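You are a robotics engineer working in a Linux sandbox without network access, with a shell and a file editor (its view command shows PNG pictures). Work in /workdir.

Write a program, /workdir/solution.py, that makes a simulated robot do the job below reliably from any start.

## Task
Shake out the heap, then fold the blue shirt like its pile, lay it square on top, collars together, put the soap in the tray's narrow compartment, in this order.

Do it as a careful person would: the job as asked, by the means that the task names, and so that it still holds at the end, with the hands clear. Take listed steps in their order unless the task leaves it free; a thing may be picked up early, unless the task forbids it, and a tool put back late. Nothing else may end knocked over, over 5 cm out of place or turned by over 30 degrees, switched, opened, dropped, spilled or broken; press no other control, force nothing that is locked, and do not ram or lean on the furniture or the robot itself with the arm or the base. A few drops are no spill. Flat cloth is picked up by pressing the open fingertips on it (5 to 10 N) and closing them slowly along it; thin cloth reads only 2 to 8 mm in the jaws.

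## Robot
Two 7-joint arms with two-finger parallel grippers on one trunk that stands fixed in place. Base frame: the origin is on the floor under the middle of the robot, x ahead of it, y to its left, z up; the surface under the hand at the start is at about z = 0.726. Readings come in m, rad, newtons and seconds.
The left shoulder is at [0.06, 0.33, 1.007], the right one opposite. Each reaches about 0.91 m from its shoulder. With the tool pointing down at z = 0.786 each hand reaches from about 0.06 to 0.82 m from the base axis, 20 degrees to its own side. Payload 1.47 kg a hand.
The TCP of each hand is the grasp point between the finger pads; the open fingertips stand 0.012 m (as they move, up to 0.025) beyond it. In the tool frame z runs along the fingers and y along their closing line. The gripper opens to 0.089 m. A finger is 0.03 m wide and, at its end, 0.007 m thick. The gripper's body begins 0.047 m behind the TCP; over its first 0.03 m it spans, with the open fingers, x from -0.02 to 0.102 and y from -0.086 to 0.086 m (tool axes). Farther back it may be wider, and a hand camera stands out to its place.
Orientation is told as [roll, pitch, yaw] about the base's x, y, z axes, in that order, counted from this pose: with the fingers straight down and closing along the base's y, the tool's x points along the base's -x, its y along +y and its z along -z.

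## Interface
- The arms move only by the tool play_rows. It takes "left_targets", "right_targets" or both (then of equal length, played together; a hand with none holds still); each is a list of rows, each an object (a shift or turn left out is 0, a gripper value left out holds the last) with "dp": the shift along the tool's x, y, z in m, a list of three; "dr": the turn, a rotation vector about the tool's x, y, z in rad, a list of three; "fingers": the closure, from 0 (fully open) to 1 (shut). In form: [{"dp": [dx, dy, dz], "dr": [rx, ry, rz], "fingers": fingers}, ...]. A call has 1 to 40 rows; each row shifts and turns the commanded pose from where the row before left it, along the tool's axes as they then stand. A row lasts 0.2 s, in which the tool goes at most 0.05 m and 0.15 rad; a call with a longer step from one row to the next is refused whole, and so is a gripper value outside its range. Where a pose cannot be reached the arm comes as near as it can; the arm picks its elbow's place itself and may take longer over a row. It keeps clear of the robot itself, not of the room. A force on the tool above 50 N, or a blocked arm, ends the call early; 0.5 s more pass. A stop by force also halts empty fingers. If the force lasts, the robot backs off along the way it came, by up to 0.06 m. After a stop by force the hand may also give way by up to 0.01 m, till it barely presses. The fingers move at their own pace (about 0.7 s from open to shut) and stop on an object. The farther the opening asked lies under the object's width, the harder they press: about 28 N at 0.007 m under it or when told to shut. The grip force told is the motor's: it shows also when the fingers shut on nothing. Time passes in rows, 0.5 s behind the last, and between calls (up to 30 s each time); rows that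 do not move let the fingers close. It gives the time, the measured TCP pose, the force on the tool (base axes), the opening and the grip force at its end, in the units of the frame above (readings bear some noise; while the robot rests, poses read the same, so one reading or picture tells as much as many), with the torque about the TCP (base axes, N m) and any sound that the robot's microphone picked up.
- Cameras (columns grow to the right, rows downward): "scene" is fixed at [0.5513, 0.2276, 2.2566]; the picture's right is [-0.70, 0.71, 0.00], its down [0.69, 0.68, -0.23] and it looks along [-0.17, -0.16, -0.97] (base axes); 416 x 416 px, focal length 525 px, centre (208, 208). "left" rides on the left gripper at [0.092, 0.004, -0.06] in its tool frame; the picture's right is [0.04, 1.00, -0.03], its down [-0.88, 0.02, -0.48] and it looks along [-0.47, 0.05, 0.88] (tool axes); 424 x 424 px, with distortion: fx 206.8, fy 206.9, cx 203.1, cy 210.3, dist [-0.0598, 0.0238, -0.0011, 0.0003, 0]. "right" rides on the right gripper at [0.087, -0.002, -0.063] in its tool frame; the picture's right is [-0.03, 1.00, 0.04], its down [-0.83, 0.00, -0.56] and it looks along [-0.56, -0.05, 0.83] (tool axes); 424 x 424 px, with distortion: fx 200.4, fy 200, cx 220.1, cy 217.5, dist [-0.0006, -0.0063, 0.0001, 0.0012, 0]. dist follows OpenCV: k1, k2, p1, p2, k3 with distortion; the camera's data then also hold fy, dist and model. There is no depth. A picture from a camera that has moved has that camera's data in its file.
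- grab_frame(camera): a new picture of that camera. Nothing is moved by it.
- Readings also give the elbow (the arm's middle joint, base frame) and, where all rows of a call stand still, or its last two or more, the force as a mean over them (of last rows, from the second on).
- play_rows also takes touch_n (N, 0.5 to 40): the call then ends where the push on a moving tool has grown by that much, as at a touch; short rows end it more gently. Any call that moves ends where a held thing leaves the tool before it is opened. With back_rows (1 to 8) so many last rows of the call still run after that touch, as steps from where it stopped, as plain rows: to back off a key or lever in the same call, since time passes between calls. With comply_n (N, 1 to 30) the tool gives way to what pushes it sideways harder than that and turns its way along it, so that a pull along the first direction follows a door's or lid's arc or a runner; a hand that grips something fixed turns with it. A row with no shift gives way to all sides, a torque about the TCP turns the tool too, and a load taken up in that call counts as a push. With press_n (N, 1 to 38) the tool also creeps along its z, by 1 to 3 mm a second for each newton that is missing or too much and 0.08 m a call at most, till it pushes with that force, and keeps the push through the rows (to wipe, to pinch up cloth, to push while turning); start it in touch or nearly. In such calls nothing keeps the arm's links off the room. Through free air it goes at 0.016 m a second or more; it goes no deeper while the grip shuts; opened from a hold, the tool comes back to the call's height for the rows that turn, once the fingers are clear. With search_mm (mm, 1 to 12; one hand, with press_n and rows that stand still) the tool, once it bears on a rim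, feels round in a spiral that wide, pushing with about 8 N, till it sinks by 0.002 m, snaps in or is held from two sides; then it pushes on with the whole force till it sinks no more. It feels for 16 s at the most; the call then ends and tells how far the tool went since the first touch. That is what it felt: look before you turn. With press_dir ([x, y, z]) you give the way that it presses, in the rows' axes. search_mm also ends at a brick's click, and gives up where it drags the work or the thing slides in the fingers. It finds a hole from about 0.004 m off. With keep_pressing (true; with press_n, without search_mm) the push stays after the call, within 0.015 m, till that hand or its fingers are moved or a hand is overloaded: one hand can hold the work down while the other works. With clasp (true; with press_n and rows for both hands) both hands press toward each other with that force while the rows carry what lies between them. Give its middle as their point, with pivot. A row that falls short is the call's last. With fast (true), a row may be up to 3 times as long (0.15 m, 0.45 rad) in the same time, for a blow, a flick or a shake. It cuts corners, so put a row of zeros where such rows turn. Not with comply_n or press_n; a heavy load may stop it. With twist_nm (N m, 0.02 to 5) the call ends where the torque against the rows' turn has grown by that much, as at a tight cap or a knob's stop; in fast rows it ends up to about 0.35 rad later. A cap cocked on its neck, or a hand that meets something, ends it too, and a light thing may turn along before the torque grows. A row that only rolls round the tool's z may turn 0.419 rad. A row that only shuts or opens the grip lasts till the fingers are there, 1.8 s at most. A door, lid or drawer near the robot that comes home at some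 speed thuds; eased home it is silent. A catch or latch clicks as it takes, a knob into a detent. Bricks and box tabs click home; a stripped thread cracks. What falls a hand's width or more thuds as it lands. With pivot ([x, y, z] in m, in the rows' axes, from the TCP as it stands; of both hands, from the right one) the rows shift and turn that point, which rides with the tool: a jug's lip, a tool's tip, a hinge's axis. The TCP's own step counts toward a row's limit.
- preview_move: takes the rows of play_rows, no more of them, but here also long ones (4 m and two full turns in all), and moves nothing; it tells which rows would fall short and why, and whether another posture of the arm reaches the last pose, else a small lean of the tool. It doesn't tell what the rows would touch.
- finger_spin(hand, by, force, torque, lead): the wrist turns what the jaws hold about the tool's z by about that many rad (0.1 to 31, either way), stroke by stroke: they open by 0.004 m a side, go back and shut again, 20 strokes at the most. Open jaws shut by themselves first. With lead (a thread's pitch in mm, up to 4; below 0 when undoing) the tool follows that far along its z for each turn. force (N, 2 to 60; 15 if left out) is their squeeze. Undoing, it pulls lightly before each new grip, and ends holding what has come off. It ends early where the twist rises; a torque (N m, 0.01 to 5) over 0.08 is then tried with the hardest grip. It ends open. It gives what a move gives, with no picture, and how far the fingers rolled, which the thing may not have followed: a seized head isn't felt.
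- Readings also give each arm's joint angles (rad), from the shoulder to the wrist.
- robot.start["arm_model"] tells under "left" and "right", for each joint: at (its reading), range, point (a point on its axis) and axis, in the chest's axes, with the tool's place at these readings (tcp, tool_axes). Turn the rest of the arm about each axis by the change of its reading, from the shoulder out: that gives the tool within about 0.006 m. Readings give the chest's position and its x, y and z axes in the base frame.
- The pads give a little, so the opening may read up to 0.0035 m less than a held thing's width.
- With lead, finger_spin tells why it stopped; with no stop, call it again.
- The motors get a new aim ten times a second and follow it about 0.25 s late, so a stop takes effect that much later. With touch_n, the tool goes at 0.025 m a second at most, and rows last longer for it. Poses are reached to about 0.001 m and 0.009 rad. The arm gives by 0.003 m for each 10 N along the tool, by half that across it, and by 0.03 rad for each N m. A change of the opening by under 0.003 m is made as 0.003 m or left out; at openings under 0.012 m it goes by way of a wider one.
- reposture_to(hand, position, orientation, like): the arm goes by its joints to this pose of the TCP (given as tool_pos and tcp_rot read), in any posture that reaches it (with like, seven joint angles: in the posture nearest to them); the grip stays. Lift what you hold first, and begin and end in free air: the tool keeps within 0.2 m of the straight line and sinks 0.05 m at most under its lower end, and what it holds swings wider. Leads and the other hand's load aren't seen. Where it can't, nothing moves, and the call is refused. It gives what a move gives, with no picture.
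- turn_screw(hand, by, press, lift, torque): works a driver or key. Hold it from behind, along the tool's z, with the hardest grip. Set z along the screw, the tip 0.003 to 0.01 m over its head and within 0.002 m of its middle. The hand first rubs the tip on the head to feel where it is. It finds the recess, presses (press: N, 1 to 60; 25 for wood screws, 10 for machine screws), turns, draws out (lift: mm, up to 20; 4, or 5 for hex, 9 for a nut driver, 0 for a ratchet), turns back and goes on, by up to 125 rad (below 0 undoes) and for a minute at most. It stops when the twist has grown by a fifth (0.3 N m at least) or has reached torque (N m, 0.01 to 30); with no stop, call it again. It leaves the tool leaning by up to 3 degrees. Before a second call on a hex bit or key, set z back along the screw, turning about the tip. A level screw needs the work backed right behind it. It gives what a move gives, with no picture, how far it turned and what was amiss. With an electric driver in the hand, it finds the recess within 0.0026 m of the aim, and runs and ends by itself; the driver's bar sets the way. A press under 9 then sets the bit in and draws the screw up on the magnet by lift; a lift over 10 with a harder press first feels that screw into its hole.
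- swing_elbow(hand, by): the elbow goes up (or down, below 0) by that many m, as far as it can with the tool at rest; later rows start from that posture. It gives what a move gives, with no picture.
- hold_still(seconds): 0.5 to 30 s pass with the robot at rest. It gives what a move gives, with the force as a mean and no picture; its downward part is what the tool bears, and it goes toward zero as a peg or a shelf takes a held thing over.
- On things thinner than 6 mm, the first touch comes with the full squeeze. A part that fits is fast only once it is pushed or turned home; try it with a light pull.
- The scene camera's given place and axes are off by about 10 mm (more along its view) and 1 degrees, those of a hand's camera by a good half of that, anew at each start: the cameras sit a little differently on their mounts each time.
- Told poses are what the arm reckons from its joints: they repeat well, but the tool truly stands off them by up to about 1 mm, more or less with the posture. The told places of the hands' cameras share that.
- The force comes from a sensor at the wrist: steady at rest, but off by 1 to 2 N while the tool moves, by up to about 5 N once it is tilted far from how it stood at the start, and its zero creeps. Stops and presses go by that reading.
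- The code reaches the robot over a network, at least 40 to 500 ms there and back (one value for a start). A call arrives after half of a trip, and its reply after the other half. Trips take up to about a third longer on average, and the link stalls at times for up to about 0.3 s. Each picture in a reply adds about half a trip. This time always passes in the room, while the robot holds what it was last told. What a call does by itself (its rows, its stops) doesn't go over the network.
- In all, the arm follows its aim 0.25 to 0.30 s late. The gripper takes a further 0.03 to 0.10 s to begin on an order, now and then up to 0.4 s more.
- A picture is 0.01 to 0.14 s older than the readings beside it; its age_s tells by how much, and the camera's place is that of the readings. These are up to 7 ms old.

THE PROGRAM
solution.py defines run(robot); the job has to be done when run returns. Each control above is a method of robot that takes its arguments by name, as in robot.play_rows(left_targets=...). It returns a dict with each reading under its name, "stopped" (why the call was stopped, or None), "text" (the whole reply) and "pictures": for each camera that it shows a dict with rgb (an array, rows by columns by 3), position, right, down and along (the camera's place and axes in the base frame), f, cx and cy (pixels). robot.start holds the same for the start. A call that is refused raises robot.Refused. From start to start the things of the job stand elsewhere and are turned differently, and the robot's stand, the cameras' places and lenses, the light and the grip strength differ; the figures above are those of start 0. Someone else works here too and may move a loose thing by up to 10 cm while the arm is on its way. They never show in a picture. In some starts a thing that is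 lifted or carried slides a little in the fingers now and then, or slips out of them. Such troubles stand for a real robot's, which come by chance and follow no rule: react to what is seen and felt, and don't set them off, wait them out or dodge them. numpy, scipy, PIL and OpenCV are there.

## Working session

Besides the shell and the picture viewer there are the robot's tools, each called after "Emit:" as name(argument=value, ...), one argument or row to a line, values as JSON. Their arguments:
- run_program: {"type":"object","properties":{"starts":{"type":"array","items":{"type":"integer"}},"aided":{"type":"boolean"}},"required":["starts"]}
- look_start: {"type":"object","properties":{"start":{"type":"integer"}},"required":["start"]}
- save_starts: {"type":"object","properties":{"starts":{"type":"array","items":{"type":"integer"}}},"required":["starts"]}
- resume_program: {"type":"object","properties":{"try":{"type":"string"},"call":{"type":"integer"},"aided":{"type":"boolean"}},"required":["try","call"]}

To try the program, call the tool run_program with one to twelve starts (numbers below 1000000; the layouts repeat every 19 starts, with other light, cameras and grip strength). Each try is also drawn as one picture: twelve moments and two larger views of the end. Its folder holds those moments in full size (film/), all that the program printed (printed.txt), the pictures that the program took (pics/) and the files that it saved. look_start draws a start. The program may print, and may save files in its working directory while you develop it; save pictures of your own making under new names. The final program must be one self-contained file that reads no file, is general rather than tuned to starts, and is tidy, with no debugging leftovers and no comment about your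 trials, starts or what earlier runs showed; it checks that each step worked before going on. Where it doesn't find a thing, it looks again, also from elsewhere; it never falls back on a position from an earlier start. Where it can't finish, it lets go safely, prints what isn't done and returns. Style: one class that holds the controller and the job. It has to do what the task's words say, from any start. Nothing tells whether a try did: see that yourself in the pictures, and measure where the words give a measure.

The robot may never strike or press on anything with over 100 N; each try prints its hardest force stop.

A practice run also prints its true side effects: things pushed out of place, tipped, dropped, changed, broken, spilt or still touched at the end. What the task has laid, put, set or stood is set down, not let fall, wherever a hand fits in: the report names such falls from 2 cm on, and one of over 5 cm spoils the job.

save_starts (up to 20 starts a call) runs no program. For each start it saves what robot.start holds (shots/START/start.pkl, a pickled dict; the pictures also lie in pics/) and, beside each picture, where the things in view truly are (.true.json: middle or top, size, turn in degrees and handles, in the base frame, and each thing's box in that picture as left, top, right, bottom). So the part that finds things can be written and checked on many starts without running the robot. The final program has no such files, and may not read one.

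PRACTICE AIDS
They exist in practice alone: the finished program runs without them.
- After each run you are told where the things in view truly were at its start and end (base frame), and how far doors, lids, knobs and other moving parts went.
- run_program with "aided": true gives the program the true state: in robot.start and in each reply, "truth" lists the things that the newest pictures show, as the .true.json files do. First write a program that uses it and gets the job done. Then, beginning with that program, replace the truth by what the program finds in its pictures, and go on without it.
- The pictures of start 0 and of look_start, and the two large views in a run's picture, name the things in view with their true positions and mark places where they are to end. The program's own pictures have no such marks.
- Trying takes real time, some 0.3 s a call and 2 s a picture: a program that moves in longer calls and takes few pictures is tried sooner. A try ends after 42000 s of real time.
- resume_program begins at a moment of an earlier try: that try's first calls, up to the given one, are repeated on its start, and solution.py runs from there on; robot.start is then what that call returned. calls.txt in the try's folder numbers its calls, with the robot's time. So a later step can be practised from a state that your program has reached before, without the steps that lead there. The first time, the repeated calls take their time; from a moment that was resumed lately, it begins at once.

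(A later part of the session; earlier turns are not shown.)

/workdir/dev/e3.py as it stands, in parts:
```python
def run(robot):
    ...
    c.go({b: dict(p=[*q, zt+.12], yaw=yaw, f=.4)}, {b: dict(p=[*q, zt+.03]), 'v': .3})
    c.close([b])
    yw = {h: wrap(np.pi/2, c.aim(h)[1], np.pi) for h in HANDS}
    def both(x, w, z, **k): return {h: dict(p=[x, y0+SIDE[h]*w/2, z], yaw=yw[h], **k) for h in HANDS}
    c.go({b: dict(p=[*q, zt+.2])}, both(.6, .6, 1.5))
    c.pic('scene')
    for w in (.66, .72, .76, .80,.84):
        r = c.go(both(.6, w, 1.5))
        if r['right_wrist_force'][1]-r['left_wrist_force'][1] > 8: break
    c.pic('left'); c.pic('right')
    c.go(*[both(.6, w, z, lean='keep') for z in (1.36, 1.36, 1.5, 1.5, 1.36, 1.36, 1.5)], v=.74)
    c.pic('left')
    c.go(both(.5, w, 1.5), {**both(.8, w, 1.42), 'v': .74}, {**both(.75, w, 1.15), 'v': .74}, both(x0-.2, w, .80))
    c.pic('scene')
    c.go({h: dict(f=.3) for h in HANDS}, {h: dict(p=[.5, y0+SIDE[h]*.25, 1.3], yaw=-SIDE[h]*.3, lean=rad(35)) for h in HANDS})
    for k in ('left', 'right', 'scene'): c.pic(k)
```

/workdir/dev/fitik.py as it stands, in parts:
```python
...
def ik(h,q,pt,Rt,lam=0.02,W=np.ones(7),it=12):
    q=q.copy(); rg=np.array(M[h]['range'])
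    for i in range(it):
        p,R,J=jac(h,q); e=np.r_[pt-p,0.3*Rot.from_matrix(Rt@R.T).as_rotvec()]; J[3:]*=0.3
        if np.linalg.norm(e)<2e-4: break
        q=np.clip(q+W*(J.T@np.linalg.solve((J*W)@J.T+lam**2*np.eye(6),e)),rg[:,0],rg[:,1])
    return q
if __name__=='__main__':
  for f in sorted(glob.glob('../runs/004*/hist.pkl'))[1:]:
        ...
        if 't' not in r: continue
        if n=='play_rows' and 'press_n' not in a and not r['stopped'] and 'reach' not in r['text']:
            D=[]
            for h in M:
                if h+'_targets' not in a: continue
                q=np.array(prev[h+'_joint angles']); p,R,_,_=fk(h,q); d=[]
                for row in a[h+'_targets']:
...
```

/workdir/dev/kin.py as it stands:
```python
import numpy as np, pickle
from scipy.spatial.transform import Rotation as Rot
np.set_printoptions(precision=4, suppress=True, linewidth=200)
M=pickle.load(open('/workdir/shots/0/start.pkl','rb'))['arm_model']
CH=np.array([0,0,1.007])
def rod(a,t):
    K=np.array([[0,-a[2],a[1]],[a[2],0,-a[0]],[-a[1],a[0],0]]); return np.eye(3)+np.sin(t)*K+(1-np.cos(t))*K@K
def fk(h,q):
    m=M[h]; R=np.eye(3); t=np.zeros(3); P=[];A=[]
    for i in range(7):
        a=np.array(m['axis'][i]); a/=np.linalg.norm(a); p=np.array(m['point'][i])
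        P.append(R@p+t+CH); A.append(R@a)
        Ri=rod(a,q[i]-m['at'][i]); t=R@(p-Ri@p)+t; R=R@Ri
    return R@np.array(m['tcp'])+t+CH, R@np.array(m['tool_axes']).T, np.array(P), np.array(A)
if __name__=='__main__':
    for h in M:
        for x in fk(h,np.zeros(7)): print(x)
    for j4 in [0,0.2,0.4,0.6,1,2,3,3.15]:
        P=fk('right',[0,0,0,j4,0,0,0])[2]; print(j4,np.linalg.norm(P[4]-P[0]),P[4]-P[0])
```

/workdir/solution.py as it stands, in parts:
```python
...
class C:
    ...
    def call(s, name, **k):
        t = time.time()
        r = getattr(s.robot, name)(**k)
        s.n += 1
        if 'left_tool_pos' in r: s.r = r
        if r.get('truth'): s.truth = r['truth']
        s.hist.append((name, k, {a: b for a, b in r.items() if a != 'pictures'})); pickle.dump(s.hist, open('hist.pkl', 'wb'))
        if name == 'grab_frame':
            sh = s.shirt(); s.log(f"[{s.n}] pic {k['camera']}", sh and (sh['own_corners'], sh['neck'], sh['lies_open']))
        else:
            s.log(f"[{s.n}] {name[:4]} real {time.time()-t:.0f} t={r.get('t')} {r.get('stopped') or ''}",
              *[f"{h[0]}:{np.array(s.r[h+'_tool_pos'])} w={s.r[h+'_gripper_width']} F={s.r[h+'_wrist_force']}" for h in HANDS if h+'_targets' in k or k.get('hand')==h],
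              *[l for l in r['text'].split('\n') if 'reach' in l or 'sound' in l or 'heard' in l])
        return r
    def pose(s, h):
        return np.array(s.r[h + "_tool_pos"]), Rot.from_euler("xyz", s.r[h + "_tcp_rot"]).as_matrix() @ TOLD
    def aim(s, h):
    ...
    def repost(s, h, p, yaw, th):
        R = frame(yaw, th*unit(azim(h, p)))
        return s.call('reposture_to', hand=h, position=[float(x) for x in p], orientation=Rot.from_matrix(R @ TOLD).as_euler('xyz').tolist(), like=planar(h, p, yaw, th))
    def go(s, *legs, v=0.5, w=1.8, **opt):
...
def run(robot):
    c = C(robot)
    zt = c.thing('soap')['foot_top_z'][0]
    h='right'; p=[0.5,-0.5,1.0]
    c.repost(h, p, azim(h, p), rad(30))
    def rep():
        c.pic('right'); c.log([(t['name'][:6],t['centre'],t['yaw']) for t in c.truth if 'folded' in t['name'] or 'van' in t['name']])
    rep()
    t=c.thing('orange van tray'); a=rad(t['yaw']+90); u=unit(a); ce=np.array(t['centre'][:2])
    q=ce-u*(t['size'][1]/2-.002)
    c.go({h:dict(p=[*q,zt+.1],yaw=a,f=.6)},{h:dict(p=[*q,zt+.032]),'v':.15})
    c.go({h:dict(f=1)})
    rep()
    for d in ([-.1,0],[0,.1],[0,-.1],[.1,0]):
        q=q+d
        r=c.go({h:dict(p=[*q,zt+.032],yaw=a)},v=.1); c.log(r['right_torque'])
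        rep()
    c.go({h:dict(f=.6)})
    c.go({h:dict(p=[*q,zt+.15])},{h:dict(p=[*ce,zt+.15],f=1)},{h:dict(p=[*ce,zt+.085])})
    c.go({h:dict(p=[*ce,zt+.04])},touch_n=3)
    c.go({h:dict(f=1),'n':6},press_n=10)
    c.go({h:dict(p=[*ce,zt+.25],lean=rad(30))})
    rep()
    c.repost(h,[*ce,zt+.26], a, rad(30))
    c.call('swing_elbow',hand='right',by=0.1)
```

View /workdir/dbg/t.png

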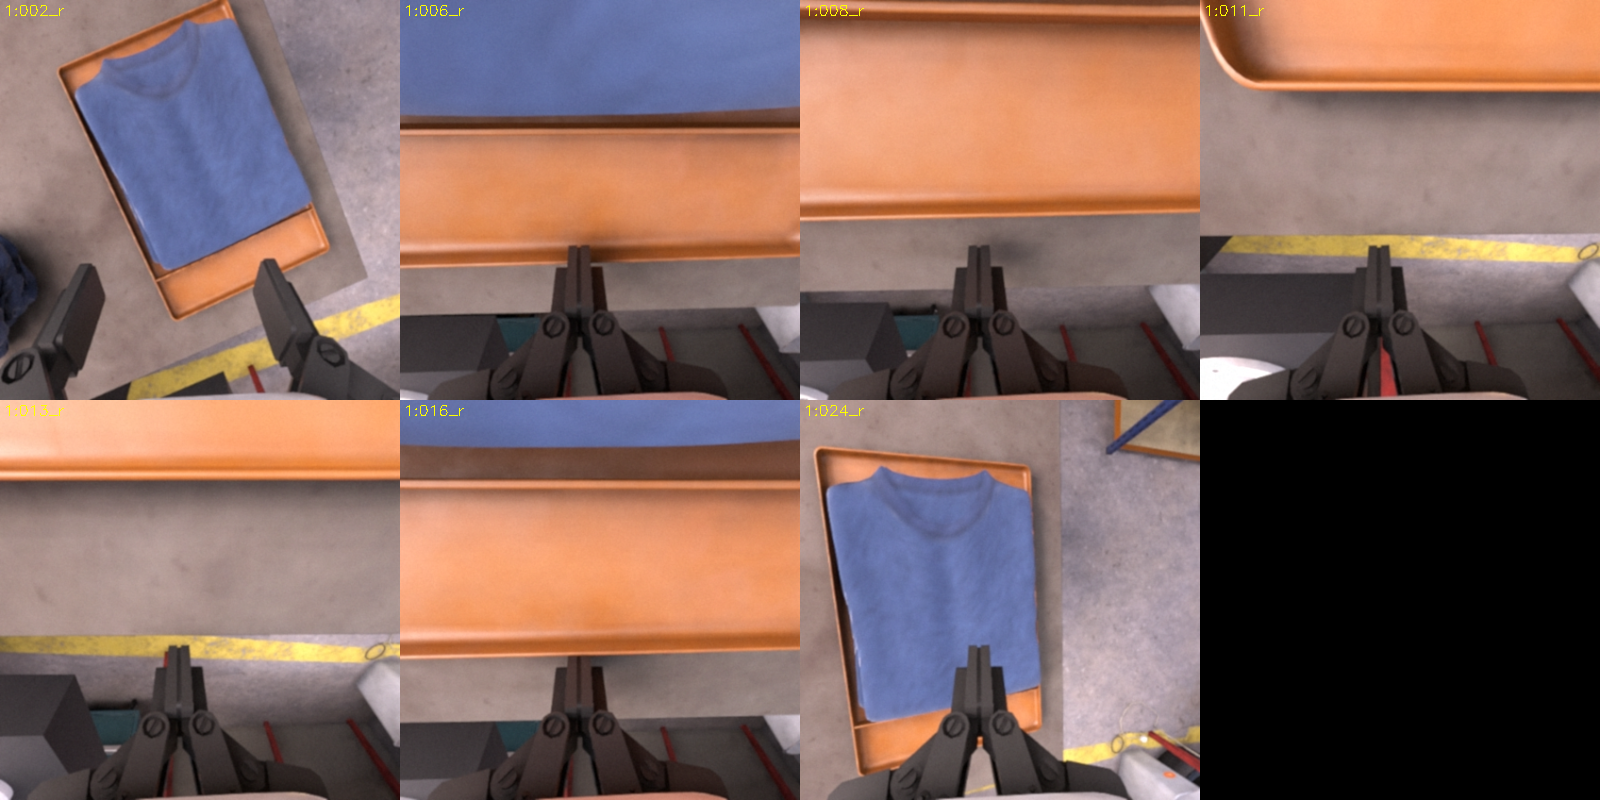

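```bash
cd /workdir/dev; cat > a_head.py <<'E'
"""Shake out a heaped shirt, fold it like its pile, stack it there, and put the soap in the tray."""
import cv2
import numpy as np
from scipy import ndimage, optimize
from scipy.spatial.transform import Rotation

HANDS = ("left", "right")
OTHER = {"left": "right", "right": "left"}
SIDE = {"left": 1, "right": -1}
TOLD_ZERO = np.diag([-1.0, 1.0, -1.0])      # tool axes at a told orientation of zero
CAMERA_AHEAD = np.diag([1.0, -1.0, -1.0])   # tool axes with the fingers down and the camera towards +x
UPPER_ARM, FOREARM = 0.2977, 0.351
WRIST_TO_TCP = (0.076, 0.247)               # along the tool's x and z
FINGERTIP = 0.025                           # shut fingertips beyond the TCP
JAWS = 0.089


class Trouble(Exception):
    """A step did not work."""


def unit(angle):
    return np.stack([np.cos(angle), np.sin(angle)], -1)


def heading(vector):
    vector = np.asarray(vector)
    return np.arctan2(vector[..., 1], vector[..., 0])


def wrap(angle, near=0.0, period=2 * np.pi):
    return (angle - near + period / 2) % period - period / 2 + near


def norm(vector):
    return np.linalg.norm(vector, axis=-1)


def tool_axes(yaw, lean):
    """Tool turned by yaw about the vertical, then tipped so that its fingers lean along the 2-vector lean."""
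    yaw, lean = np.asarray(yaw, float), np.asarray(lean, float)
    zero = np.zeros_like(yaw)
    tip = Rotation.from_rotvec(np.stack([lean[..., 1], -lean[..., 0], zero], -1))
    return tip * Rotation.from_rotvec(np.stack([zero, zero, yaw], -1)) * Rotation.from_matrix(CAMERA_AHEAD)


def project(picture, points):
    """Pixel (column, row) of base-frame points; far outside the picture for those the lens cannot see."""
    rays = np.asarray(points, float) - picture["position"]
    depth = np.maximum(rays @ picture["along"], 1e-3)
    x, y = rays @ picture["right"] / depth, rays @ picture["down"] / depth
    k1, k2, p1, p2, k3 = picture.get("dist", np.zeros(5))
    r2 = np.minimum(x * x + y * y, 3.0)
    gain = 1 + r2 * (k1 + r2 * (k2 + r2 * k3))
    x, y = x * gain + 2 * p1 * x * y + p2 * (r2 + 2 * x * x), y * gain + p1 * (r2 + 2 * y * y) + 2 * p2 * x * y
    pixels = np.stack([picture["cx"] + picture["f"] * x, picture["cy"] + picture.get("fy", picture["f"]) * y], -1)
    return np.where(r2[..., None] < 3.0, pixels - 0.5, -1e3)


def colour_ratio(image, over, under):
    """Log ratio of two colour channels: it hardly changes with the brightness."""
    image = cv2.GaussianBlur(image.astype(np.float32), (0, 0), 0.8) + 4
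    return np.log(image[..., over] / image[..., under])


def largest_blob(mask, clean=3):
    mask = cv2.morphologyEx(mask.astype(np.uint8), cv2.MORPH_OPEN, np.ones((clean, clean), np.uint8))
    outlines, _ = cv2.findContours(mask, cv2.RETR_EXTERNAL, cv2.CHAIN_APPROX_NONE)
    blob = np.zeros_like(mask)
    if outlines:
        cv2.drawContours(blob, [max(outlines, key=cv2.contourArea)], 0, 1, -1)
    return blob > 0

E
cat > b_ctrl.py <<'E'

class ShirtJob:
    """Controller and job. Places are given in the bench frame: u inwards from the bench's near edge,
    v to the left from the middle of the free lane beside the tray, h above the bench."""

    CELL = 0.002
    MAP_U = np.arange(0.80, -0.12, -CELL)
    MAP_V = np.arange(0.70, -0.76, -CELL)

    def __init__(self, robot):
        self.robot = robot
        self.state = robot.start
        self.shoulder = {h: np.array([0.06, 0.33 * SIDE[h], 1.007]) for h in HANDS}
        self.origin = np.array([0.25, 0.0, 0.726])
        self.turn = 0.0
        self.cells = np.stack(np.meshgrid(self.MAP_U, self.MAP_V, indexing="ij"), -1)

    # ---------------------------------------------------------------- frames and motion

    def call(self, control, **arguments):
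        reply = getattr(self.robot, control)(**arguments)
        if "left_tool_pos" in reply:
            self.state = reply
        return reply

    def bench_axes(self):
        c, s = np.cos(self.turn), np.sin(self.turn)
        return np.array([[c, -s, 0], [s, c, 0], [0, 0, 1]])

    def to_base(self, points):
        return np.asarray(points, float) @ self.bench_axes().T + self.origin

    def to_bench(self, points):
        return (np.asarray(points, float) - self.origin) @ self.bench_axes()

    def place(self, hand):
        return self.to_bench(self.state[hand + "_tool_pos"])

    def force(self, hand):
        return np.array(self.state[hand + "_wrist_force"]) @ self.bench_axes()

    def holds(self, hand):
        return 0.0008 < self.state[hand + "_gripper_width"] < 0.025

    def from_shoulder(self, hand, points):
        return np.asarray(points, float) - self.to_bench(self.shoulder[hand])[:np.shape(points)[-1]]

    def outward(self, hand, points):
        """Heading from a hand's shoulder to these places."""
        return heading(self.from_shoulder(hand, points))

    def pose(self, hand):
        """(u, v, h, yaw, lean along u, lean along v) of a hand."""
        axes = self.bench_axes().T @ Rotation.from_euler("xyz", self.state[hand + "_tcp_rot"]).as_matrix() @ TOLD_ZERO
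        flat = norm(axes[:2, 2])
        lean = axes[:2, 2] / max(flat, 1e-9) * np.arctan2(flat, -axes[2, 2])
        camera = CAMERA_AHEAD @ tool_axes(0.0, lean).inv().apply(axes[:, 0])
        place = self.place(hand)
        return np.r_[place, wrap(heading(camera), self.outward(hand, place)), lean]

    def reachable(self, hand, poses):
        """The poses, drawn in to the arm's reach and leaning outwards as far as that takes."""
        poses = np.array(poses, float)
        arm = self.from_shoulder(hand, poses[:, :3])
        length, tool = np.minimum(norm(arm), 0.895), np.hypot(*WRIST_TO_TCP)
        poses[:, :3] -= arm * (1 - length / norm(arm))[:, None]
        wrist = np.interp(length, [0.75, 0.895], [0.605, 0.642])
        slack = np.arccos(np.clip((length ** 2 + tool ** 2 - wrist ** 2) / (2 * length * tool), -1, 1))
        least = np.arccos(-arm[:, 2] / norm(arm)) - np.arctan2(*WRIST_TO_TCP) - slack
        out = unit(heading(arm))
        poses[:, 4:] += out * np.maximum(0, least - (poses[:, 4:] * out).sum(1))[:, None]
        return poses

    def move(self, *legs, speed=0.5, **options):
        """Play legs one after the other. A leg maps hands to their goals (at, yaw, lean, gap; each optional)
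        and may give its own speed or least number of rows. A goal with a place and no lean is upright."""
        hands = [h for h in HANDS if any(h in leg for leg in legs)]
        track = {h: [self.pose(h)] for h in hands}
        gaps = {h: [] for h in hands}
        share = np.linspace(0, 1, 25)
        for leg in legs:
            step = 0.198 * min(leg.get("speed", speed), 0.24 if options else 0.74)
            swing = 0.14 if step < 0.05 else 0.36
            lines, cost = {}, np.full(len(share) - 1, 1e-9)
            for h in hands:
                goal, first = leg.get(h, {}), track[h][-1]
                at = goal.get("at", first[:3])
                last = np.r_[at, goal.get("yaw", first[3]), goal.get("lean", (0, 0) if "at" in goal else first[4:])]
                fit = (lambda poses: self.reachable(h, poses)) if "at" in goal else np.array
                lines[h] = fit(first + share[:, None] * (fit([last])[0] - first))
                lines[h] += (1 - share[:, None]) * (first - lines[h][0])
                axes = tool_axes(lines[h][:, 3], lines[h][:, 4:])
                cost = np.max([cost, (axes[:-1].inv() * axes[1:]).magnitude() / swing,
                               norm(np.diff(lines[h][:, :3], axis=0)) / step], 0)
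            cost = np.r_[0, np.cumsum(cost)]
            marks = np.linspace(0, cost[-1], max(leg.get("rows", 1), int(np.ceil(cost[-1]))) + 1)[1:]
            for h in hands:
                track[h] += list(np.stack([np.interp(marks, cost, column) for column in lines[h].T], -1))
                gaps[h] += [leg.get(h, {}).get("gap")] * len(marks)
        rows = {}
        for h in hands:
            poses = np.array(track[h])
            axes = tool_axes(poses[:, 3], poses[:, 4:])
            shifts = axes[:-1].inv().apply(np.diff(poses[:, :3], axis=0))
            turns = (axes[:-1].inv() * axes[1:]).as_rotvec()
            if norm(shifts).max() > 0.0499 or norm(turns).max() > 0.1499:
                options["fast"] = True
            rows[h] = [{"dp": dp.tolist(), "dr": dr.tolist(), **({} if gap is None else {"fingers": 1 - float(gap) / JAWS})}
                       for dp, dr, gap in zip(shifts, turns, gaps[h])]
        for start in range(0, len(rows[hands[0]]), 40):
            reply = self.call("play_rows", **{h + "_targets": rows[h][start:start + 40] for h in hands}, **options)
            if reply["stopped"]:
                break
        return reply["stopped"]

    def reposture(self, hand, at, yaw, lean):
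        """Go to a pose by the joints, ending with the elbow straight above the line to the hand."""
        arm = self.from_shoulder(hand, at)
        out = heading(arm)
        tip = np.dot(lean, unit(out))
        side, along = WRIST_TO_TCP
        reach = norm(arm[:2]) - along * np.sin(tip) - side * np.cos(tip)
        rise = arm[2] + along * np.cos(tip) - side * np.sin(tip)
        bend = np.arccos(np.clip((reach ** 2 + rise ** 2 - UPPER_ARM ** 2 - FOREARM ** 2) / (2 * UPPER_ARM * FOREARM), -1, 1))
        lift = np.arctan2(reach, rise) - np.arctan2(FOREARM * np.sin(bend), UPPER_ARM + FOREARM * np.cos(bend)) - 0.177
        elbow = bend + 0.4
        like = [-SIDE[hand] * (out + self.turn), lift, 0, elbow, 0, np.pi - tip - lift - elbow, SIDE[hand] * wrap(yaw - out)]
        axes = self.bench_axes() @ tool_axes(yaw, lean).as_matrix()
        self.call("reposture_to", hand=hand, position=self.to_base(at).tolist(), like=[float(q) for q in like],
                  orientation=Rotation.from_matrix(axes @ TOLD_ZERO).as_euler("xyz").tolist())

    def straighten(self, hand):
        """Bring back an elbow that has wandered sideways; the hand has to be in free air."""
        joints = self.state[hand + "_joint angles"]
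        if max(abs(joints[2]), abs(joints[4])) > 0.6:
            pose = self.pose(hand)
            self.reposture(hand, pose[:3], pose[3], pose[4:])

    # ---------------------------------------------------------------- seeing

    def picture(self, camera):
        return self.call("grab_frame", camera=camera)["pictures"][camera]

    def top_view(self, picture, height=0.003):
        """The picture laid on the map of the bench at this height, and which cells it covers."""
        coarse = cv2.resize(self.cells, None, fx=0.2, fy=0.2, interpolation=cv2.INTER_AREA)
        pixels = project(picture, self.to_base(np.dstack([coarse, np.full(coarse.shape[:2], height)])))
        pixels = cv2.resize(pixels.astype(np.float32), self.cells.shape[1::-1], interpolation=cv2.INTER_LINEAR)
        seen = ((pixels > 1) & (pixels < len(picture["rgb"]) - 2)).all(-1)
        return cv2.remap(np.ascontiguousarray(picture["rgb"]), pixels, None, cv2.INTER_LINEAR), seen

    def cloth_in(self, picture, height=0.003):
        """Map of the loose shirt in a picture."""
        view, seen = self.top_view(picture, height)
        blue = colour_ratio(view, 2, 0)
        u, v = self.cells[..., 0], self.cells[..., 1]
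        lane = seen & (u > 0) & (np.abs(v) < self.lane)
        bench, cloth = np.percentile(blue[lane], [8, 96])
        return largest_blob((blue > bench + 0.55 * max(cloth - bench, 0.5)) & seen & (u > -0.01) & (v > -self.lane))

    def corner(self, cloth, direction, inset=0.022):
        """Where to pinch the part of the cloth that lies farthest in a direction, and which way it points."""
        points = self.cells[cloth]
        tip = points[np.argmax(points @ direction)]
        way = heading(tip - points[norm(points - tip) < 0.05].mean(0))
        return tip - inset * unit(way), way

    # ---------------------------------------------------------------- handling cloth

    def pinch(self, grips, gap=0.05, floor=0.0, above=0.12):
        """Pinch up cloth; grips maps hands to (place, yaw). Tells whether every hand has some."""
        def at(height):
            return {h: {"at": [*p, floor + height], "yaw": yaw, "gap": gap} for h, (p, yaw) in grips.items()}
        self.move(at(above), {**at(0.05), "speed": 0.35}, {**at(FINGERTIP + 0.008), "speed": 0.1})
        self.move({**{h: {"gap": gap} for h in grips}, "rows": 3},
                  *[{h: {"gap": gap * k} for h in grips} for k in (0.66, 0.33, 0)], press_n=6)
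        return all(self.holds(h) for h in grips)

    def pair(self, u, span, height, middle=0.0, **goal):
        """Leg that takes both hands side by side."""
        return {h: {"at": [u, middle + SIDE[h] * span / 2, height], **goal} for h in HANDS}
E
cat > z_dev.py <<'E'

import time, pickle, traceback
np.set_printoptions(precision=3, suppress=True, linewidth=200)
class Dev(ShirtJob):
    def __init__(s, robot):
        s.n = 0; s.truth = {}; s.hist = []; s.f = open('log.txt', 'w'); s.note(robot.start)
        super().__init__(robot)
    def note(s, r):
        for t in r.get('truth') or []:
            n = t['name']
            if n != 'folded blue shirt' or n not in s.truth or t['centre'][2] > s.truth[n]['centre'][2] - .005: s.truth[n] = t
    def log(s, *a): print(*a, file=s.f, flush=True)
    def keys(s):
        sh = s.truth['blue shirt']; return s.to_bench(sh['own_corners'] + [sh['neck']])
    def call(s, name, **k):
        t = time.time(); r = super().call(name, **k); s.n += 1; s.note(r)
        s.hist.append((name, k, dict(r), dict(origin=s.origin.copy(), turn=s.turn, lane=getattr(s, 'lane', None))))
        if name == 'grab_frame':
            s.log(f"[{s.n}] pic {k['camera']}", *((*np.round(s.keys()*100).astype(int).tolist(), s.truth['blue shirt']['lies_open']) if 'blue shirt' in s.truth else ()))
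        else:
            s.log(f"[{s.n}] {name[:4]} {time.time()-t:.0f}s t={r.get('t')} {(r.get('stopped') or '')[10:90]}",
              *[f"{h[0]}:{s.place(h)} w={s.state[h+'_gripper_width']*1000:.1f} F={s.force(h).round(1)}" for h in HANDS if h+'_targets' in k or k.get('hand')==h],
              *[l.replace('out of reach, approached as far as the arm can','OOR') for l in r['text'].split('\n') if 'reach' in l or 'sound' in l or 'heard' in l])
        return r
    def true_frame(s):
        s.reposture('right', [0.15,-0.35,0.5], 0, [0.45,0]); s.picture('right')
        s.reposture('left', [0.15,0.2,0.5], 0, [0.45,0]); s.picture('left')
        t = s.truth['orange van tray']; s.turn = np.radians(t['yaw'] + 90); s.lane = 0.26
        s.origin = np.r_[np.array(t['centre'][:2]) - unit(s.turn) * 0.285 + unit(s.turn + np.pi/2) * (t['size'][0]/2 + s.lane), t['foot_top_z'][0]]
        s.log('frame', s.origin.tolist(), s.turn)
    def show(s, pic, cloth, pts=(), height=0.003):
        v = s.top_view(pic, height)[0][..., ::-1].copy()
        cv2.drawContours(v, cv2.findContours(cloth.astype(np.uint8), 0, 1)[0], -1, (0,255,0), 1)
        for p in pts: cv2.circle(v, (int((s.MAP_V[0]-p[1])/s.CELL), int((s.MAP_U[0]-p[0])/s.CELL)), 4, (0,0,255), -1)
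        if 'blue shirt' in s.truth:
            for n, p in zip(['H1','H2','S1','S2','N'], s.keys()):
                q = (int((s.MAP_V[0]-p[1])/s.CELL), int((s.MAP_U[0]-p[0])/s.CELL)); cv2.circle(v, q, 2, (0,255,255), -1); cv2.putText(v, n, q, 0, .45, (0,255,255))
        cv2.imwrite(f'v{s.n:03d}.png', v[:, 120:580])
def run(robot):
    c = Dev(robot)
    try: experiment(c)
    except Exception: c.log(traceback.format_exc())
    pickle.dump(c.hist, open('hist.pkl', 'wb'))
E
cat > e5.py <<'E'
def experiment(c):
    c.true_frame()
    U = lambda x: x - c.origin[0]
    def yawfor(h, p, way): return wrap(way, c.outward(h, p), np.pi)
    pic = c.picture('left'); cloth = c.cloth_in(pic, 0.03)
    p, way = c.corner(cloth, unit(c.outward('left', c.cells[cloth].mean(0)) + np.pi - 0.5), 0.02); c.show(pic, cloth, [p], .03)
    c.pinch({'left': (p, yawfor('left', p, way+np.pi/2))}, above=0.22)
    top = np.array([U(.58), -0.02, .80])
    def shake(f, n=2): return [{**f(d), 'speed': .74} for d in (-.14, 0)*n]
    c.move({'left': dict(at=[*p, .2])}, {'left': dict(at=top, yaw=c.outward('left', top)), 'right': dict(at=[U(.36), -.3, .45], lean=[.4, .15])},
           *shake(lambda d: {'left': dict(at=top+[0, 0, d], lean=1.45*unit(c.outward('left', top)))}))
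    end = np.array([U(.28), .22, .28])
    c.move({'left': dict(at=top+(end-top)*[.6, .6, .4])}, {'left': dict(at=end), 'right': dict(at=[U(.40), -.15, .42], lean=[.4, 0])}, speed=.4)
    pic = c.picture('right'); cloth = c.cloth_in(pic)
    p, way = c.corner(cloth, (top-end)[:2]); c.show(pic, cloth, [p])
    c.pinch({'right': (p, yawfor('right', p, way))})
    top = np.array([U(.56), 0.06, .82])
    c.move({'left': dict(at=[max(U(.28), .06), .18, .12])}, {'left': dict(gap=.06), 'rows': 3}, {'left': dict(at=[U(.3), .3, .42], lean=[.4, -.2], yaw=-.3)},
           {'right': dict(at=[*p, .2])}, {'right': dict(at=top, yaw=c.outward('right', top))},
           *shake(lambda d: {'right': dict(at=top+[0, 0, d], lean=1.5*unit(c.outward('right', top)))}))
    end = np.array([U(.32), -.5, .33])
    c.move({'right': dict(at=top+(end-top)*[.5, .5, .35])}, {'right': dict(at=end), 'left': dict(at=[U(.42), .1, .42], lean=[.4, 0], yaw=0)}, speed=.4)
    pic = c.picture('left'); cloth = c.cloth_in(pic)
    p, way = c.corner(cloth, (top-end)[:2]); c.show(pic, cloth, [p])
    c.pinch({'left': (p, yawfor('left', p, way))})
    def spread(depth, stretch=True, endh=.2):
        span = norm(c.place('left')-c.place('right'))
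        c.move({h: dict(at=[*c.place(h)[:2]*.9+.1*c.place(OTHER[h])[:2], max(c.place(h)[2], .2)]) for h in HANDS}, c.pair(U(.52), span-.02, depth+.1, yaw=0, lean=[1.1, 0]))
        if stretch:
            t0 = (c.force('right')-c.force('left'))[1]/2; span -= .02
            for i in range(8):
                span += .03; c.move(c.pair(U(.52), span, depth+.1, lean=[1.1, 0]))
                if (c.force('right')-c.force('left'))[1]/2-t0 > 1.2: break
        c.move(*shake(lambda d: c.pair(U(.52), span, depth+.1+d, lean=[1.1, 0])), {**c.pair(U(.78), span, depth+.03, lean=[1.1, 0]), 'speed': .5},
               c.pair(U(.55), span, depth-.14, lean=[.9, 0]), c.pair(U(.30), span, endh, lean=[.7, 0]), speed=.4)
        pics = [c.picture(h) for h in HANDS]
        return span, pics, c.cloth_in(pics[0]) & c.cloth_in(pics[1])
    span, pics, cloth = spread(.58, False)
    for it in range(3):
        K = c.keys(); hem = [h for h in HANDS if norm(K[:2]-c.place(h)).min() < .07]
        c.log('hem hands', hem, span)
        if len(hem) == 2: break
        if it == 0 or not hem:
            p, way = c.corner(cloth, [1, 0]); keep = 'left' if p[1] > 0 else 'right'
            c.log('keep', keep)
            if hem: keep = hem[0]
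        else:
            keep = hem[0]; p, way = c.corner(cloth, [1, SIDE[keep]])
        c.show(pics[0], cloth, [p]); h = OTHER[keep]
        c.move({k: dict(at=[max(U(.3), .04), SIDE[k]*.24, .1]) for k in HANDS}, {h: dict(gap=.06), 'rows': 3}, {h: dict(at=[max(U(.3), .04), SIDE[h]*.24, .2])})
        c.pinch({h: (p, yawfor(h, p, way))})
        span, pics, cloth = spread(.66 if it == 0 else .62)
    c.show(pics[0], cloth)
    def look():
        c.move({**{h: dict(gap=.06) for h in HANDS}, 'rows': 3}, {h: dict(at=c.place(h)+[0, 0, .1]) for h in HANDS}, c.pair(U(.36), .32, .55, yaw=0, lean=[.4, 0], gap=JAWS))
        for h in HANDS: c.straighten(h)
        pics = [c.picture(h) for h in HANDS]; cloth = c.cloth_in(pics[0]); c.show(pics[0], cloth); return cloth
    c.move(c.pair(U(.25), span, .045), speed=.24)
    look()
E
cat > mk.sh <<'E'
#!/bin/bash
cd /workdir/dev; cat a_head.py b_ctrl.py $(ls [c-d]_*.py 2>/dev/null) z_dev.py "$@" > ../solution.py; python3 -m py_compile ../solution.py
E
cat > mock.py <<'E'
"""kinematics-only stand-in: replays the pictures/truth of a saved start; reports reach, joint and elbow trouble"""
import sys,os,json,pickle,importlib.util,numpy as np
sys.path.insert(0,'/workdir/dev')
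from fitik import *
TOLD=np.diag([-1.,1,-1])
def segdist(a,b,c,d):
    t=np.linspace(0,1,9)[:,None]; return np.linalg.norm((a+(b-a)*t)[:,None]-(c+(d-c)*t)[None],axis=-1).min()
class Mock:
    class Refused(Exception): pass
    def __init__(s,i):
        s.start=pickle.load(open(f'/workdir/shots/{i}/start.pkl','rb')); s.i=i
        s.truth=sum([json.load(open(f'/workdir/shots/{i}/pics/000_{c}.true.json'))['things'] for c in ('scene','left','right')],[])
        n=[t for t in s.truth if 'narrow' in t['name']][0]; a=np.radians(n['yaw']+90); s.a=a; s.zt=n['top'][2]-.004
        s.tray=np.array(n['top'][:2])+.65*n['size'][0]*np.array([np.cos(a),np.sin(a)])
        s.truth.append(dict(name='orange van tray',centre=[*s.tray,s.zt+.009],yaw=n['yaw'],size=[n['size'][0]*1.032,n['size'][0]*1.58],foot_top_z=[s.zt]))
        s.start['truth']=s.truth
        s.q={h:np.array(s.start[h+'_joint angles']) for h in M}; s.w={h:.089 for h in M}; s.t=0; s.n=0; s.warn={}
    def flag(s,k,v):
        s.warn[(s.n,k)]=max(s.warn.get((s.n,k),-9),round(float(v),3))
    def links(s,h):
        p,R,P,A=fk(h,s.q[h]); z=R[:,2]
        return [(P[0],P[3],.06),(P[3],P[4],.055),(P[4],P[6]-z*.1,.055),(P[6]-z*.1,P[6],.045),(p-z*.1-R[:,1]*.03,p-z*.1+R[:,1]*.03,.04),(p-z*.06,p-z*.06+R[:,0]*.09,.018),(p-z*.05,p+z*.01,.015)]
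    def check(s):
        L={h:s.links(h) for h in M}
        v=np.array([-np.sin(s.a),np.cos(s.a)])
        for a,b,r in L['left'][1:]:
            for p in (a,b):
                d=(p[:2]-s.tray)@v+r-1.02
                if d>0: s.flag('wall',d)
        d=min(segdist(a,b,c,e)-r-q for a,b,r in L['left'][1:] for c,e,q in L['right'][1:])
        if d<.02: s.flag('arms',-d)
        for h in M:
            rg=np.array(M[h]['range']); m=np.minimum(s.q[h]-rg[:,0],rg[:,1]-s.q[h])
            if m.min()<.06: s.flag(h[0]+'lim%d'%(m.argmin()+1),-m.min())
            sh=L[h][0][0]; d=min(segdist(a,b,sh,sh-[0,0,.27])-r-.065 for a,b,r in L[h][2:])
            if d<.02: s.flag(h[0]+'base',-d)
    def reply(s,text=''):
        r=dict(stopped=None,text=text,t=round(s.t,1),pictures={})
        for h in M:
            p,R,P,A=fk(h,s.q[h])
            r.update({h+'_tool_pos':p.tolist(),h+'_tcp_rot':Rot.from_matrix(R@TOLD).as_euler('xyz').tolist(),h+'_wrist_force':[0,0,0],h+'_torque':[0,0,0],h+'_gripper_width':s.w[h],h+'_joint angles':s.q[h].tolist(),h+'_elbow':P[3].tolist(),h+'_finger_force':0})
        d=np.linalg.norm(np.array(r['left_tool_pos'])-r['right_tool_pos']); f=max(0,d-.44)*100
        r['left_wrist_force'][1]=-f; r['right_wrist_force'][1]=f
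        return r
    def play_rows(s,fast=False,**k):
        s.n+=1; hs=[h for h in M if h+'_targets' in k]; cur={h:fk(h,s.q[h])[:2] for h in hs}; text=''
        assert 1<=len(k[hs[0]+'_targets'])<=40 and not (fast and 'press_n' in k)
        for i in range(len(k[hs[0]+'_targets'])):
            dt=.2
            for h in hs:
                row=k[h+'_targets'][i]; p,R=cur[h]; dp=np.array(row['dp']); dr=np.array(row['dr']); q0=s.q[h]
                assert np.linalg.norm(dp)<=(.15 if fast else .05) and np.linalg.norm(dr)<=(.45 if fast else .15),(dp,dr)
                for u in (.33,.66,1):
                    cur[h]=p+R@dp*u,R@Rot.from_rotvec(dr*u).as_matrix(); s.q[h]=ik(h,s.q[h],*cur[h])
                e=np.linalg.norm(fk(h,s.q[h])[0]-cur[h][0])
                if e>.003: s.flag(h[0]+'short',e)
                if abs(s.q[h]-q0).max()>.7: s.flag(h[0]+'whip',abs(s.q[h]-q0).max())
                dt=max(dt,abs(s.q[h]-q0).max()/1.3)
                if 'fingers' in row:
                    assert 0<=row['fingers']<=1; s.w[h]=max(.003,.089*(1-row['fingers']))
            s.t+=dt; s.check()
        s.t+=1
        return s.reply(text)
    def reposture_to(s,hand,position,orientation,like):
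        s.n+=1; s.q[hand]=ik(hand,np.array(like),np.array(position),Rot.from_euler('xyz',orientation).as_matrix()@TOLD,it=50); s.t+=3; s.check()
        e=np.linalg.norm(fk(hand,s.q[hand])[0]-position)
        if e>.003: s.flag('repost',e)
        return s.reply()
    def hold_still(s,seconds): s.n+=1; s.t+=seconds; return s.reply()
    def grab_frame(s,camera):
        s.n+=1; return dict(pictures={camera:s.start['pictures']['scene']},truth=s.truth,text='',stopped=None)
def load(path='/workdir/solution.py'):
    sp=importlib.util.spec_from_file_location('sol',path); m=importlib.util.module_from_spec(sp); sp.loader.exec_module(m); return m
if __name__=='__main__':
    os.makedirs('/tmp/mock',exist_ok=True); os.chdir('/tmp/mock'); m=load()
    for i in sys.argv[1:]:
        r=Mock(int(i)); m.run(r); print(i,'t=%.0f'%r.t,' '.join(f'{n}:{k}={v}' for (n,k),v in r.warn.items()))
        t=open('log.txt').read()
        if 'Traceback' in t: print(t[t.index('Traceback'):])
E
./mk.sh e5.py; time python3 mock.py 2 12 15 5 4
```

```text
2 t=126 8:lwhip=0.737 13:rwhip=0.804 19:lshort=0.081 19:llim4=-0.0 19:lbase=-0.014 19:llim2=-0.0 19:rlim4=-0.001 19:rbase=-0.014 22:llim4=-0.042 22:rlim4=-0.034 31:rlim4=-0.012 31:rbase=-0.014 31:rshort=0.1 31:rlim2=-0.0 34:rlim4=-0.027 43:rlim4=-0.022 43:rshort=0.101 43:rlim2=-0.0 43:rbase=-0.014 46:rlim4=-0.022 55:rlim4=-0.014 55:rbase=-0.014 55:rshort=0.102 55:llim4=-0.058 55:rlim2=-0.0 58:rshort=0.045 58:rlim4=-0.0 58:rbase=-0.014
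12 t=119 8:lwhip=0.793 13:rwhip=1.29 14:rwhip=0.844 19:rlim4=-0.005 19:rbase=-0.014 19:lshort=0.073 19:rshort=0.03 19:llim4=-0.0 19:lbase=-0.014 19:rlim1=-0.0 22:rlim4=-0.028 29:rwhip=0.715 29:llim4=-0.0 29:lshort=0.089 29:rshort=0.026 29:lbase=-0.014 29:rlim4=-0.0 29:rbase=-0.014 39:rwhip=0.856 39:lshort=0.095 39:rshort=0.025 39:llim4=-0.0 39:lbase=-0.014 39:rlim4=-0.0 39:rbase=-0.014 49:rwhip=0.835 49:llim4=-0.0 49:lshort=0.101 49:rshort=0.038 49:lbase=-0.014 49:rlim4=-0.0 49:rbase=-0.014 52:lshort=0.034 52:rshort=0.011 52:llim4=-0.0 52:lbase=-0.014 52:rlim4=-0.0 52:rbase=-0.014 53:llim4=-0.053
15 t=130 13:rwhip=0.814 19:llim4=-0.0 19:lshort=0.113 19:lwhip=0.722 19:rshort=0.055 19:lbase=-0.014 19:rlim4=-0.0 19:rbase=-0.014 22:rshort=0.008 22:rlim4=-0.0 22:rbase=-0.014 31:rshort=0.074 31:rlim4=-0.0 31:rbase=-0.014 31:rlim2=-0.0 34:rlim4=-0.0 34:rbase=-0.014 34:rwhip=0.857 43:rshort=0.071 43:rlim4=-0.0 43:rbase=-0.014 43:rlim2=-0.0 46:rlim4=-0.016 46:rbase=-0.019 46:rwhip=0.818 55:lwhip=0.774 55:rshort=0.07 55:rlim4=-0.0 55:rbase=-0.014 55:rlim2=-0.0 58:rshort=0.057 58:rlim4=-0.0 58:rbase=-0.014 59:rlim4=-0.0 59:rbase=-0.014
5 t=133 13:rwhip=0.882 18:wall=0.064 19:wall=0.177 19:lwhip=0.718 19:llim4=-0.053 22:wall=0.095 25:wall=0.035 32:wall=0.077 32:rshort=0.091 32:rlim4=-0.0 32:rbase=-0.014 32:rlim2=-0.0 35:wall=0.057 35:rlim4=-0.001 35:rbase=-0.014 36:wall=0.011 36:rwhip=0.823 37:wall=0.011 38:wall=0.049 45:wall=0.024 45:rshort=0.016 45:rlim1=-0.0 45:rbase=-0.014 58:rshort=0.016 58:rlim1=-0.0 58:rbase=-0.014 61:rshort=0.009 61:rlim4=-0.0 61:rbase=-0.014 62:rlim4=-0.057
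4 t=133 8:lwhip=0.736 13:rwhip=0.893 19:lshort=0.038 19:llim4=-0.0 19:lbase=-0.014 19:llim2=-0.0 22:lwhip=0.736 32:rshort=0.086 32:rlim4=-0.0 32:rbase=-0.014 45:rshort=0.083 45:rlim4=-0.0 45:rbase=-0.014 58:rwhip=0.786 58:rshort=0.08 58:rlim4=-0.0 58:rbase=-0.014 61:rshort=0.013 61:rlim4=-0.0 61:rbase=-0.014
real	0m9.224s
user	0m9.189s
sys	0m0.220s
```

```bash
cd /workdir/dev; python3 - <<'E'
s=open('b_ctrl.py').read()
s=s.replace('''        out = unit(heading(arm))
        poses[:, 4:] += out * np.maximum(0, least - (poses[:, 4:] * out).sum(1))[:, None]
''','''        room = (norm(arm[:, :2]) - np.interp(arm[:, 2], [0.0, 0.3], [0.18, 0.12])) / tool
        most = np.arcsin(np.minimum(room, 0.9)) + 5 * np.maximum(room - 0.9, 0) - np.arctan2(*WRIST_TO_TCP)
        out = unit(heading(arm))
        lean = (poses[:, 4:] * out).sum(1)
        poses[:, 4:] += out * (np.maximum(np.minimum(lean, most), least) - lean)[:, None]
''').replace("and leaning outwards as far as that takes","and leaning outwards or inwards as far as that takes")
open('b_ctrl.py','w').write(s)
s=open('e5.py').read()
s=s[:s.index('    def spread(')]+'''    def spread(depth, stretch=True):
        span = norm(c.place('left')-c.place('right'))-.03
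        c.move({h: dict(at=[*c.place(h)[:2]*.95+.05*c.place(OTHER[h])[:2], max(c.place(h)[2], .2)]) for h in HANDS}, c.pair(U(.55), span, depth+.08, yaw=0, lean=[1.0, 0]))
        if stretch:
            t0 = (c.force('right')-c.force('left'))[1]/2
            for i in range(8):
                span += .035; c.move(c.pair(U(.55), span, depth+.08, lean=[1.0, 0]))
                if (c.force('right')-c.force('left'))[1]/2-t0 > 1.2: break
        c.move(*shake(lambda d: c.pair(U(.55), span, depth+.08+d, lean=[1.0, 0]), 1), {**c.pair(U(.80), span, depth+.03, lean=[1.1, 0]), 'speed': .74},
               c.pair(U(.70), span, depth-.14, lean=[.6, 0]), c.pair(U(.42), span, .25), c.pair(max(U(.28), .04), min(span, .48), .045), speed=.45)
        rel = {h: c.place(h)[:2] for h in HANDS}
        c.move({**{h: dict(gap=.06) for h in HANDS}, 'rows': 3}, {h: dict(at=c.place(h)+[0, 0, .12]) for h in HANDS}, c.pair(U(.38), .32, .55, yaw=0, lean=[.35, 0], gap=JAWS))
        for h in HANDS: c.straighten(h)
        pics = [c.picture(h) for h in HANDS]
        return rel, pics, c.cloth_in(pics[0])
    rel, pics, cloth = spread(.56, False)
    for it in range(3):
        K = c.keys(); hem = [h for h in HANDS if norm(K[:2, :2]-rel[h]).min() < .08]
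        c.log('hem hands', hem)
        if len(hem) == 2: break
        if it == 0 or not hem:
            p, way = c.corner(cloth, [1, 0]); keep = 'left' if p[1] > 0 else 'right'
            c.log('keep', keep)
            if hem: keep = hem[0]
        else:
            keep = hem[0]; p, way = c.corner(cloth, [1, SIDE[keep]])
        q, way2 = c.corner(cloth & (norm(c.cells-rel[keep]) < .1), [-1, SIDE[keep]])
        c.show(pics[0], cloth, [p, q]); h = OTHER[keep]
        if SIDE[keep]*(q[1]-p[1]) < .15: h, keep = keep, h
        c.pinch({h: (p, yawfor(h, p, way)), keep: (q, yawfor(keep, q, way2))})
        rel, pics, cloth = spread(.62)
    c.show(pics[0], cloth)
'''
open('e5.py','w').write(s)
E
./mk.sh e5.py; time python3 mock.py 2 12 3 5 4
```

```text
2 t=53 8:lwhip=0.737 13:rwhip=0.804
Traceback (most recent call last):
  File "/workdir/solution.py", line 298, in run
    try: experiment(c)
         ~~~~~~~~~~^^^
  File "/workdir/solution.py", line 352, in experiment
    q, way2 = c.corner(cloth & (norm(c.cells-rel[keep]) < .1), [-1, SIDE[keep]])
              ~~~~~~~~^^^^^^^^^^^^^^^^^^^^^^^^^^^^^^^^^^^^^^^^^^^^^^^^^^^^^^^^^^
  File "/workdir/solution.py", line 240, in corner
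    tip = points[np.argmax(points @ direction)]
                 ~~~~~~~~~^^^^^^^^^^^^^^^^^^^^
ValueError: attempt to get argmax of an empty sequence


12 t=55 8:lwhip=0.793 13:rwhip=1.318 14:rwhip=0.942 19:rwhip=0.961
Traceback (most recent call last):
  File "/workdir/solution.py", line 298, in run
    try: experiment(c)
         ~~~~~~~~~~^^^
  File "/workdir/solution.py", line 352, in experiment
    q, way2 = c.corner(cloth & (norm(c.cells-rel[keep]) < .1), [-1, SIDE[keep]])
              ~~~~~~~~^^^^^^^^^^^^^^^^^^^^^^^^^^^^^^^^^^^^^^^^^^^^^^^^^^^^^^^^^^
  File "/workdir/solution.py", line 240, in corner
    tip = points[np.argmax(points @ direction)]
                 ~~~~~~~~~^^^^^^^^^^^^^^^^^^^^
ValueError: attempt to get argmax of an empty sequence


3 t=53 8:lwhip=0.727 13:rwhip=0.998 14:rwhip=0.749
Traceback (most recent call last):
  File "/workdir/solution.py", line 298, in run
    try: experiment(c)
         ~~~~~~~~~~^^^
  File "/workdir/solution.py", line 352, in experiment
    q, way2 = c.corner(cloth & (norm(c.cells-rel[keep]) < .1), [-1, SIDE[keep]])
              ~~~~~~~~^^^^^^^^^^^^^^^^^^^^^^^^^^^^^^^^^^^^^^^^^^^^^^^^^^^^^^^^^^
  File "/workdir/solution.py", line 240, in corner
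    tip = points[np.argmax(points @ direction)]
                 ~~~~~~~~~^^^^^^^^^^^^^^^^^^^^
ValueError: attempt to get argmax of an empty sequence


5 t=54 13:rwhip=0.882 18:wall=0.044 19:wall=0.084 19:lwhip=1.04 20:wall=0.057
Traceback (most recent call last):
  File "/workdir/solution.py", line 298, in run
    try: experiment(c)
         ~~~~~~~~~~^^^
  File "/workdir/solution.py", line 352, in experiment
    q, way2 = c.corner(cloth & (norm(c.cells-rel[keep]) < .1), [-1, SIDE[keep]])
              ~~~~~~~~^^^^^^^^^^^^^^^^^^^^^^^^^^^^^^^^^^^^^^^^^^^^^^^^^^^^^^^^^^
  File "/workdir/solution.py", line 240, in corner
    tip = points[np.argmax(points @ direction)]
                 ~~~~~~~~~^^^^^^^^^^^^^^^^^^^^
ValueError: attempt to get argmax of an empty sequence


4 t=131 8:lwhip=0.736 13:rwhip=0.893 24:arms=0.081 25:arms=0.053 26:arms=0.095 38:arms=0.081 39:arms=0.052 40:arms=0.093 52:arms=0.079 53:arms=0.051 54:arms=0.096 62:rwhip=0.848 63:rwhip=0.733
real	0m4.924s
user	0m5.067s
sys	0m0.108s
```

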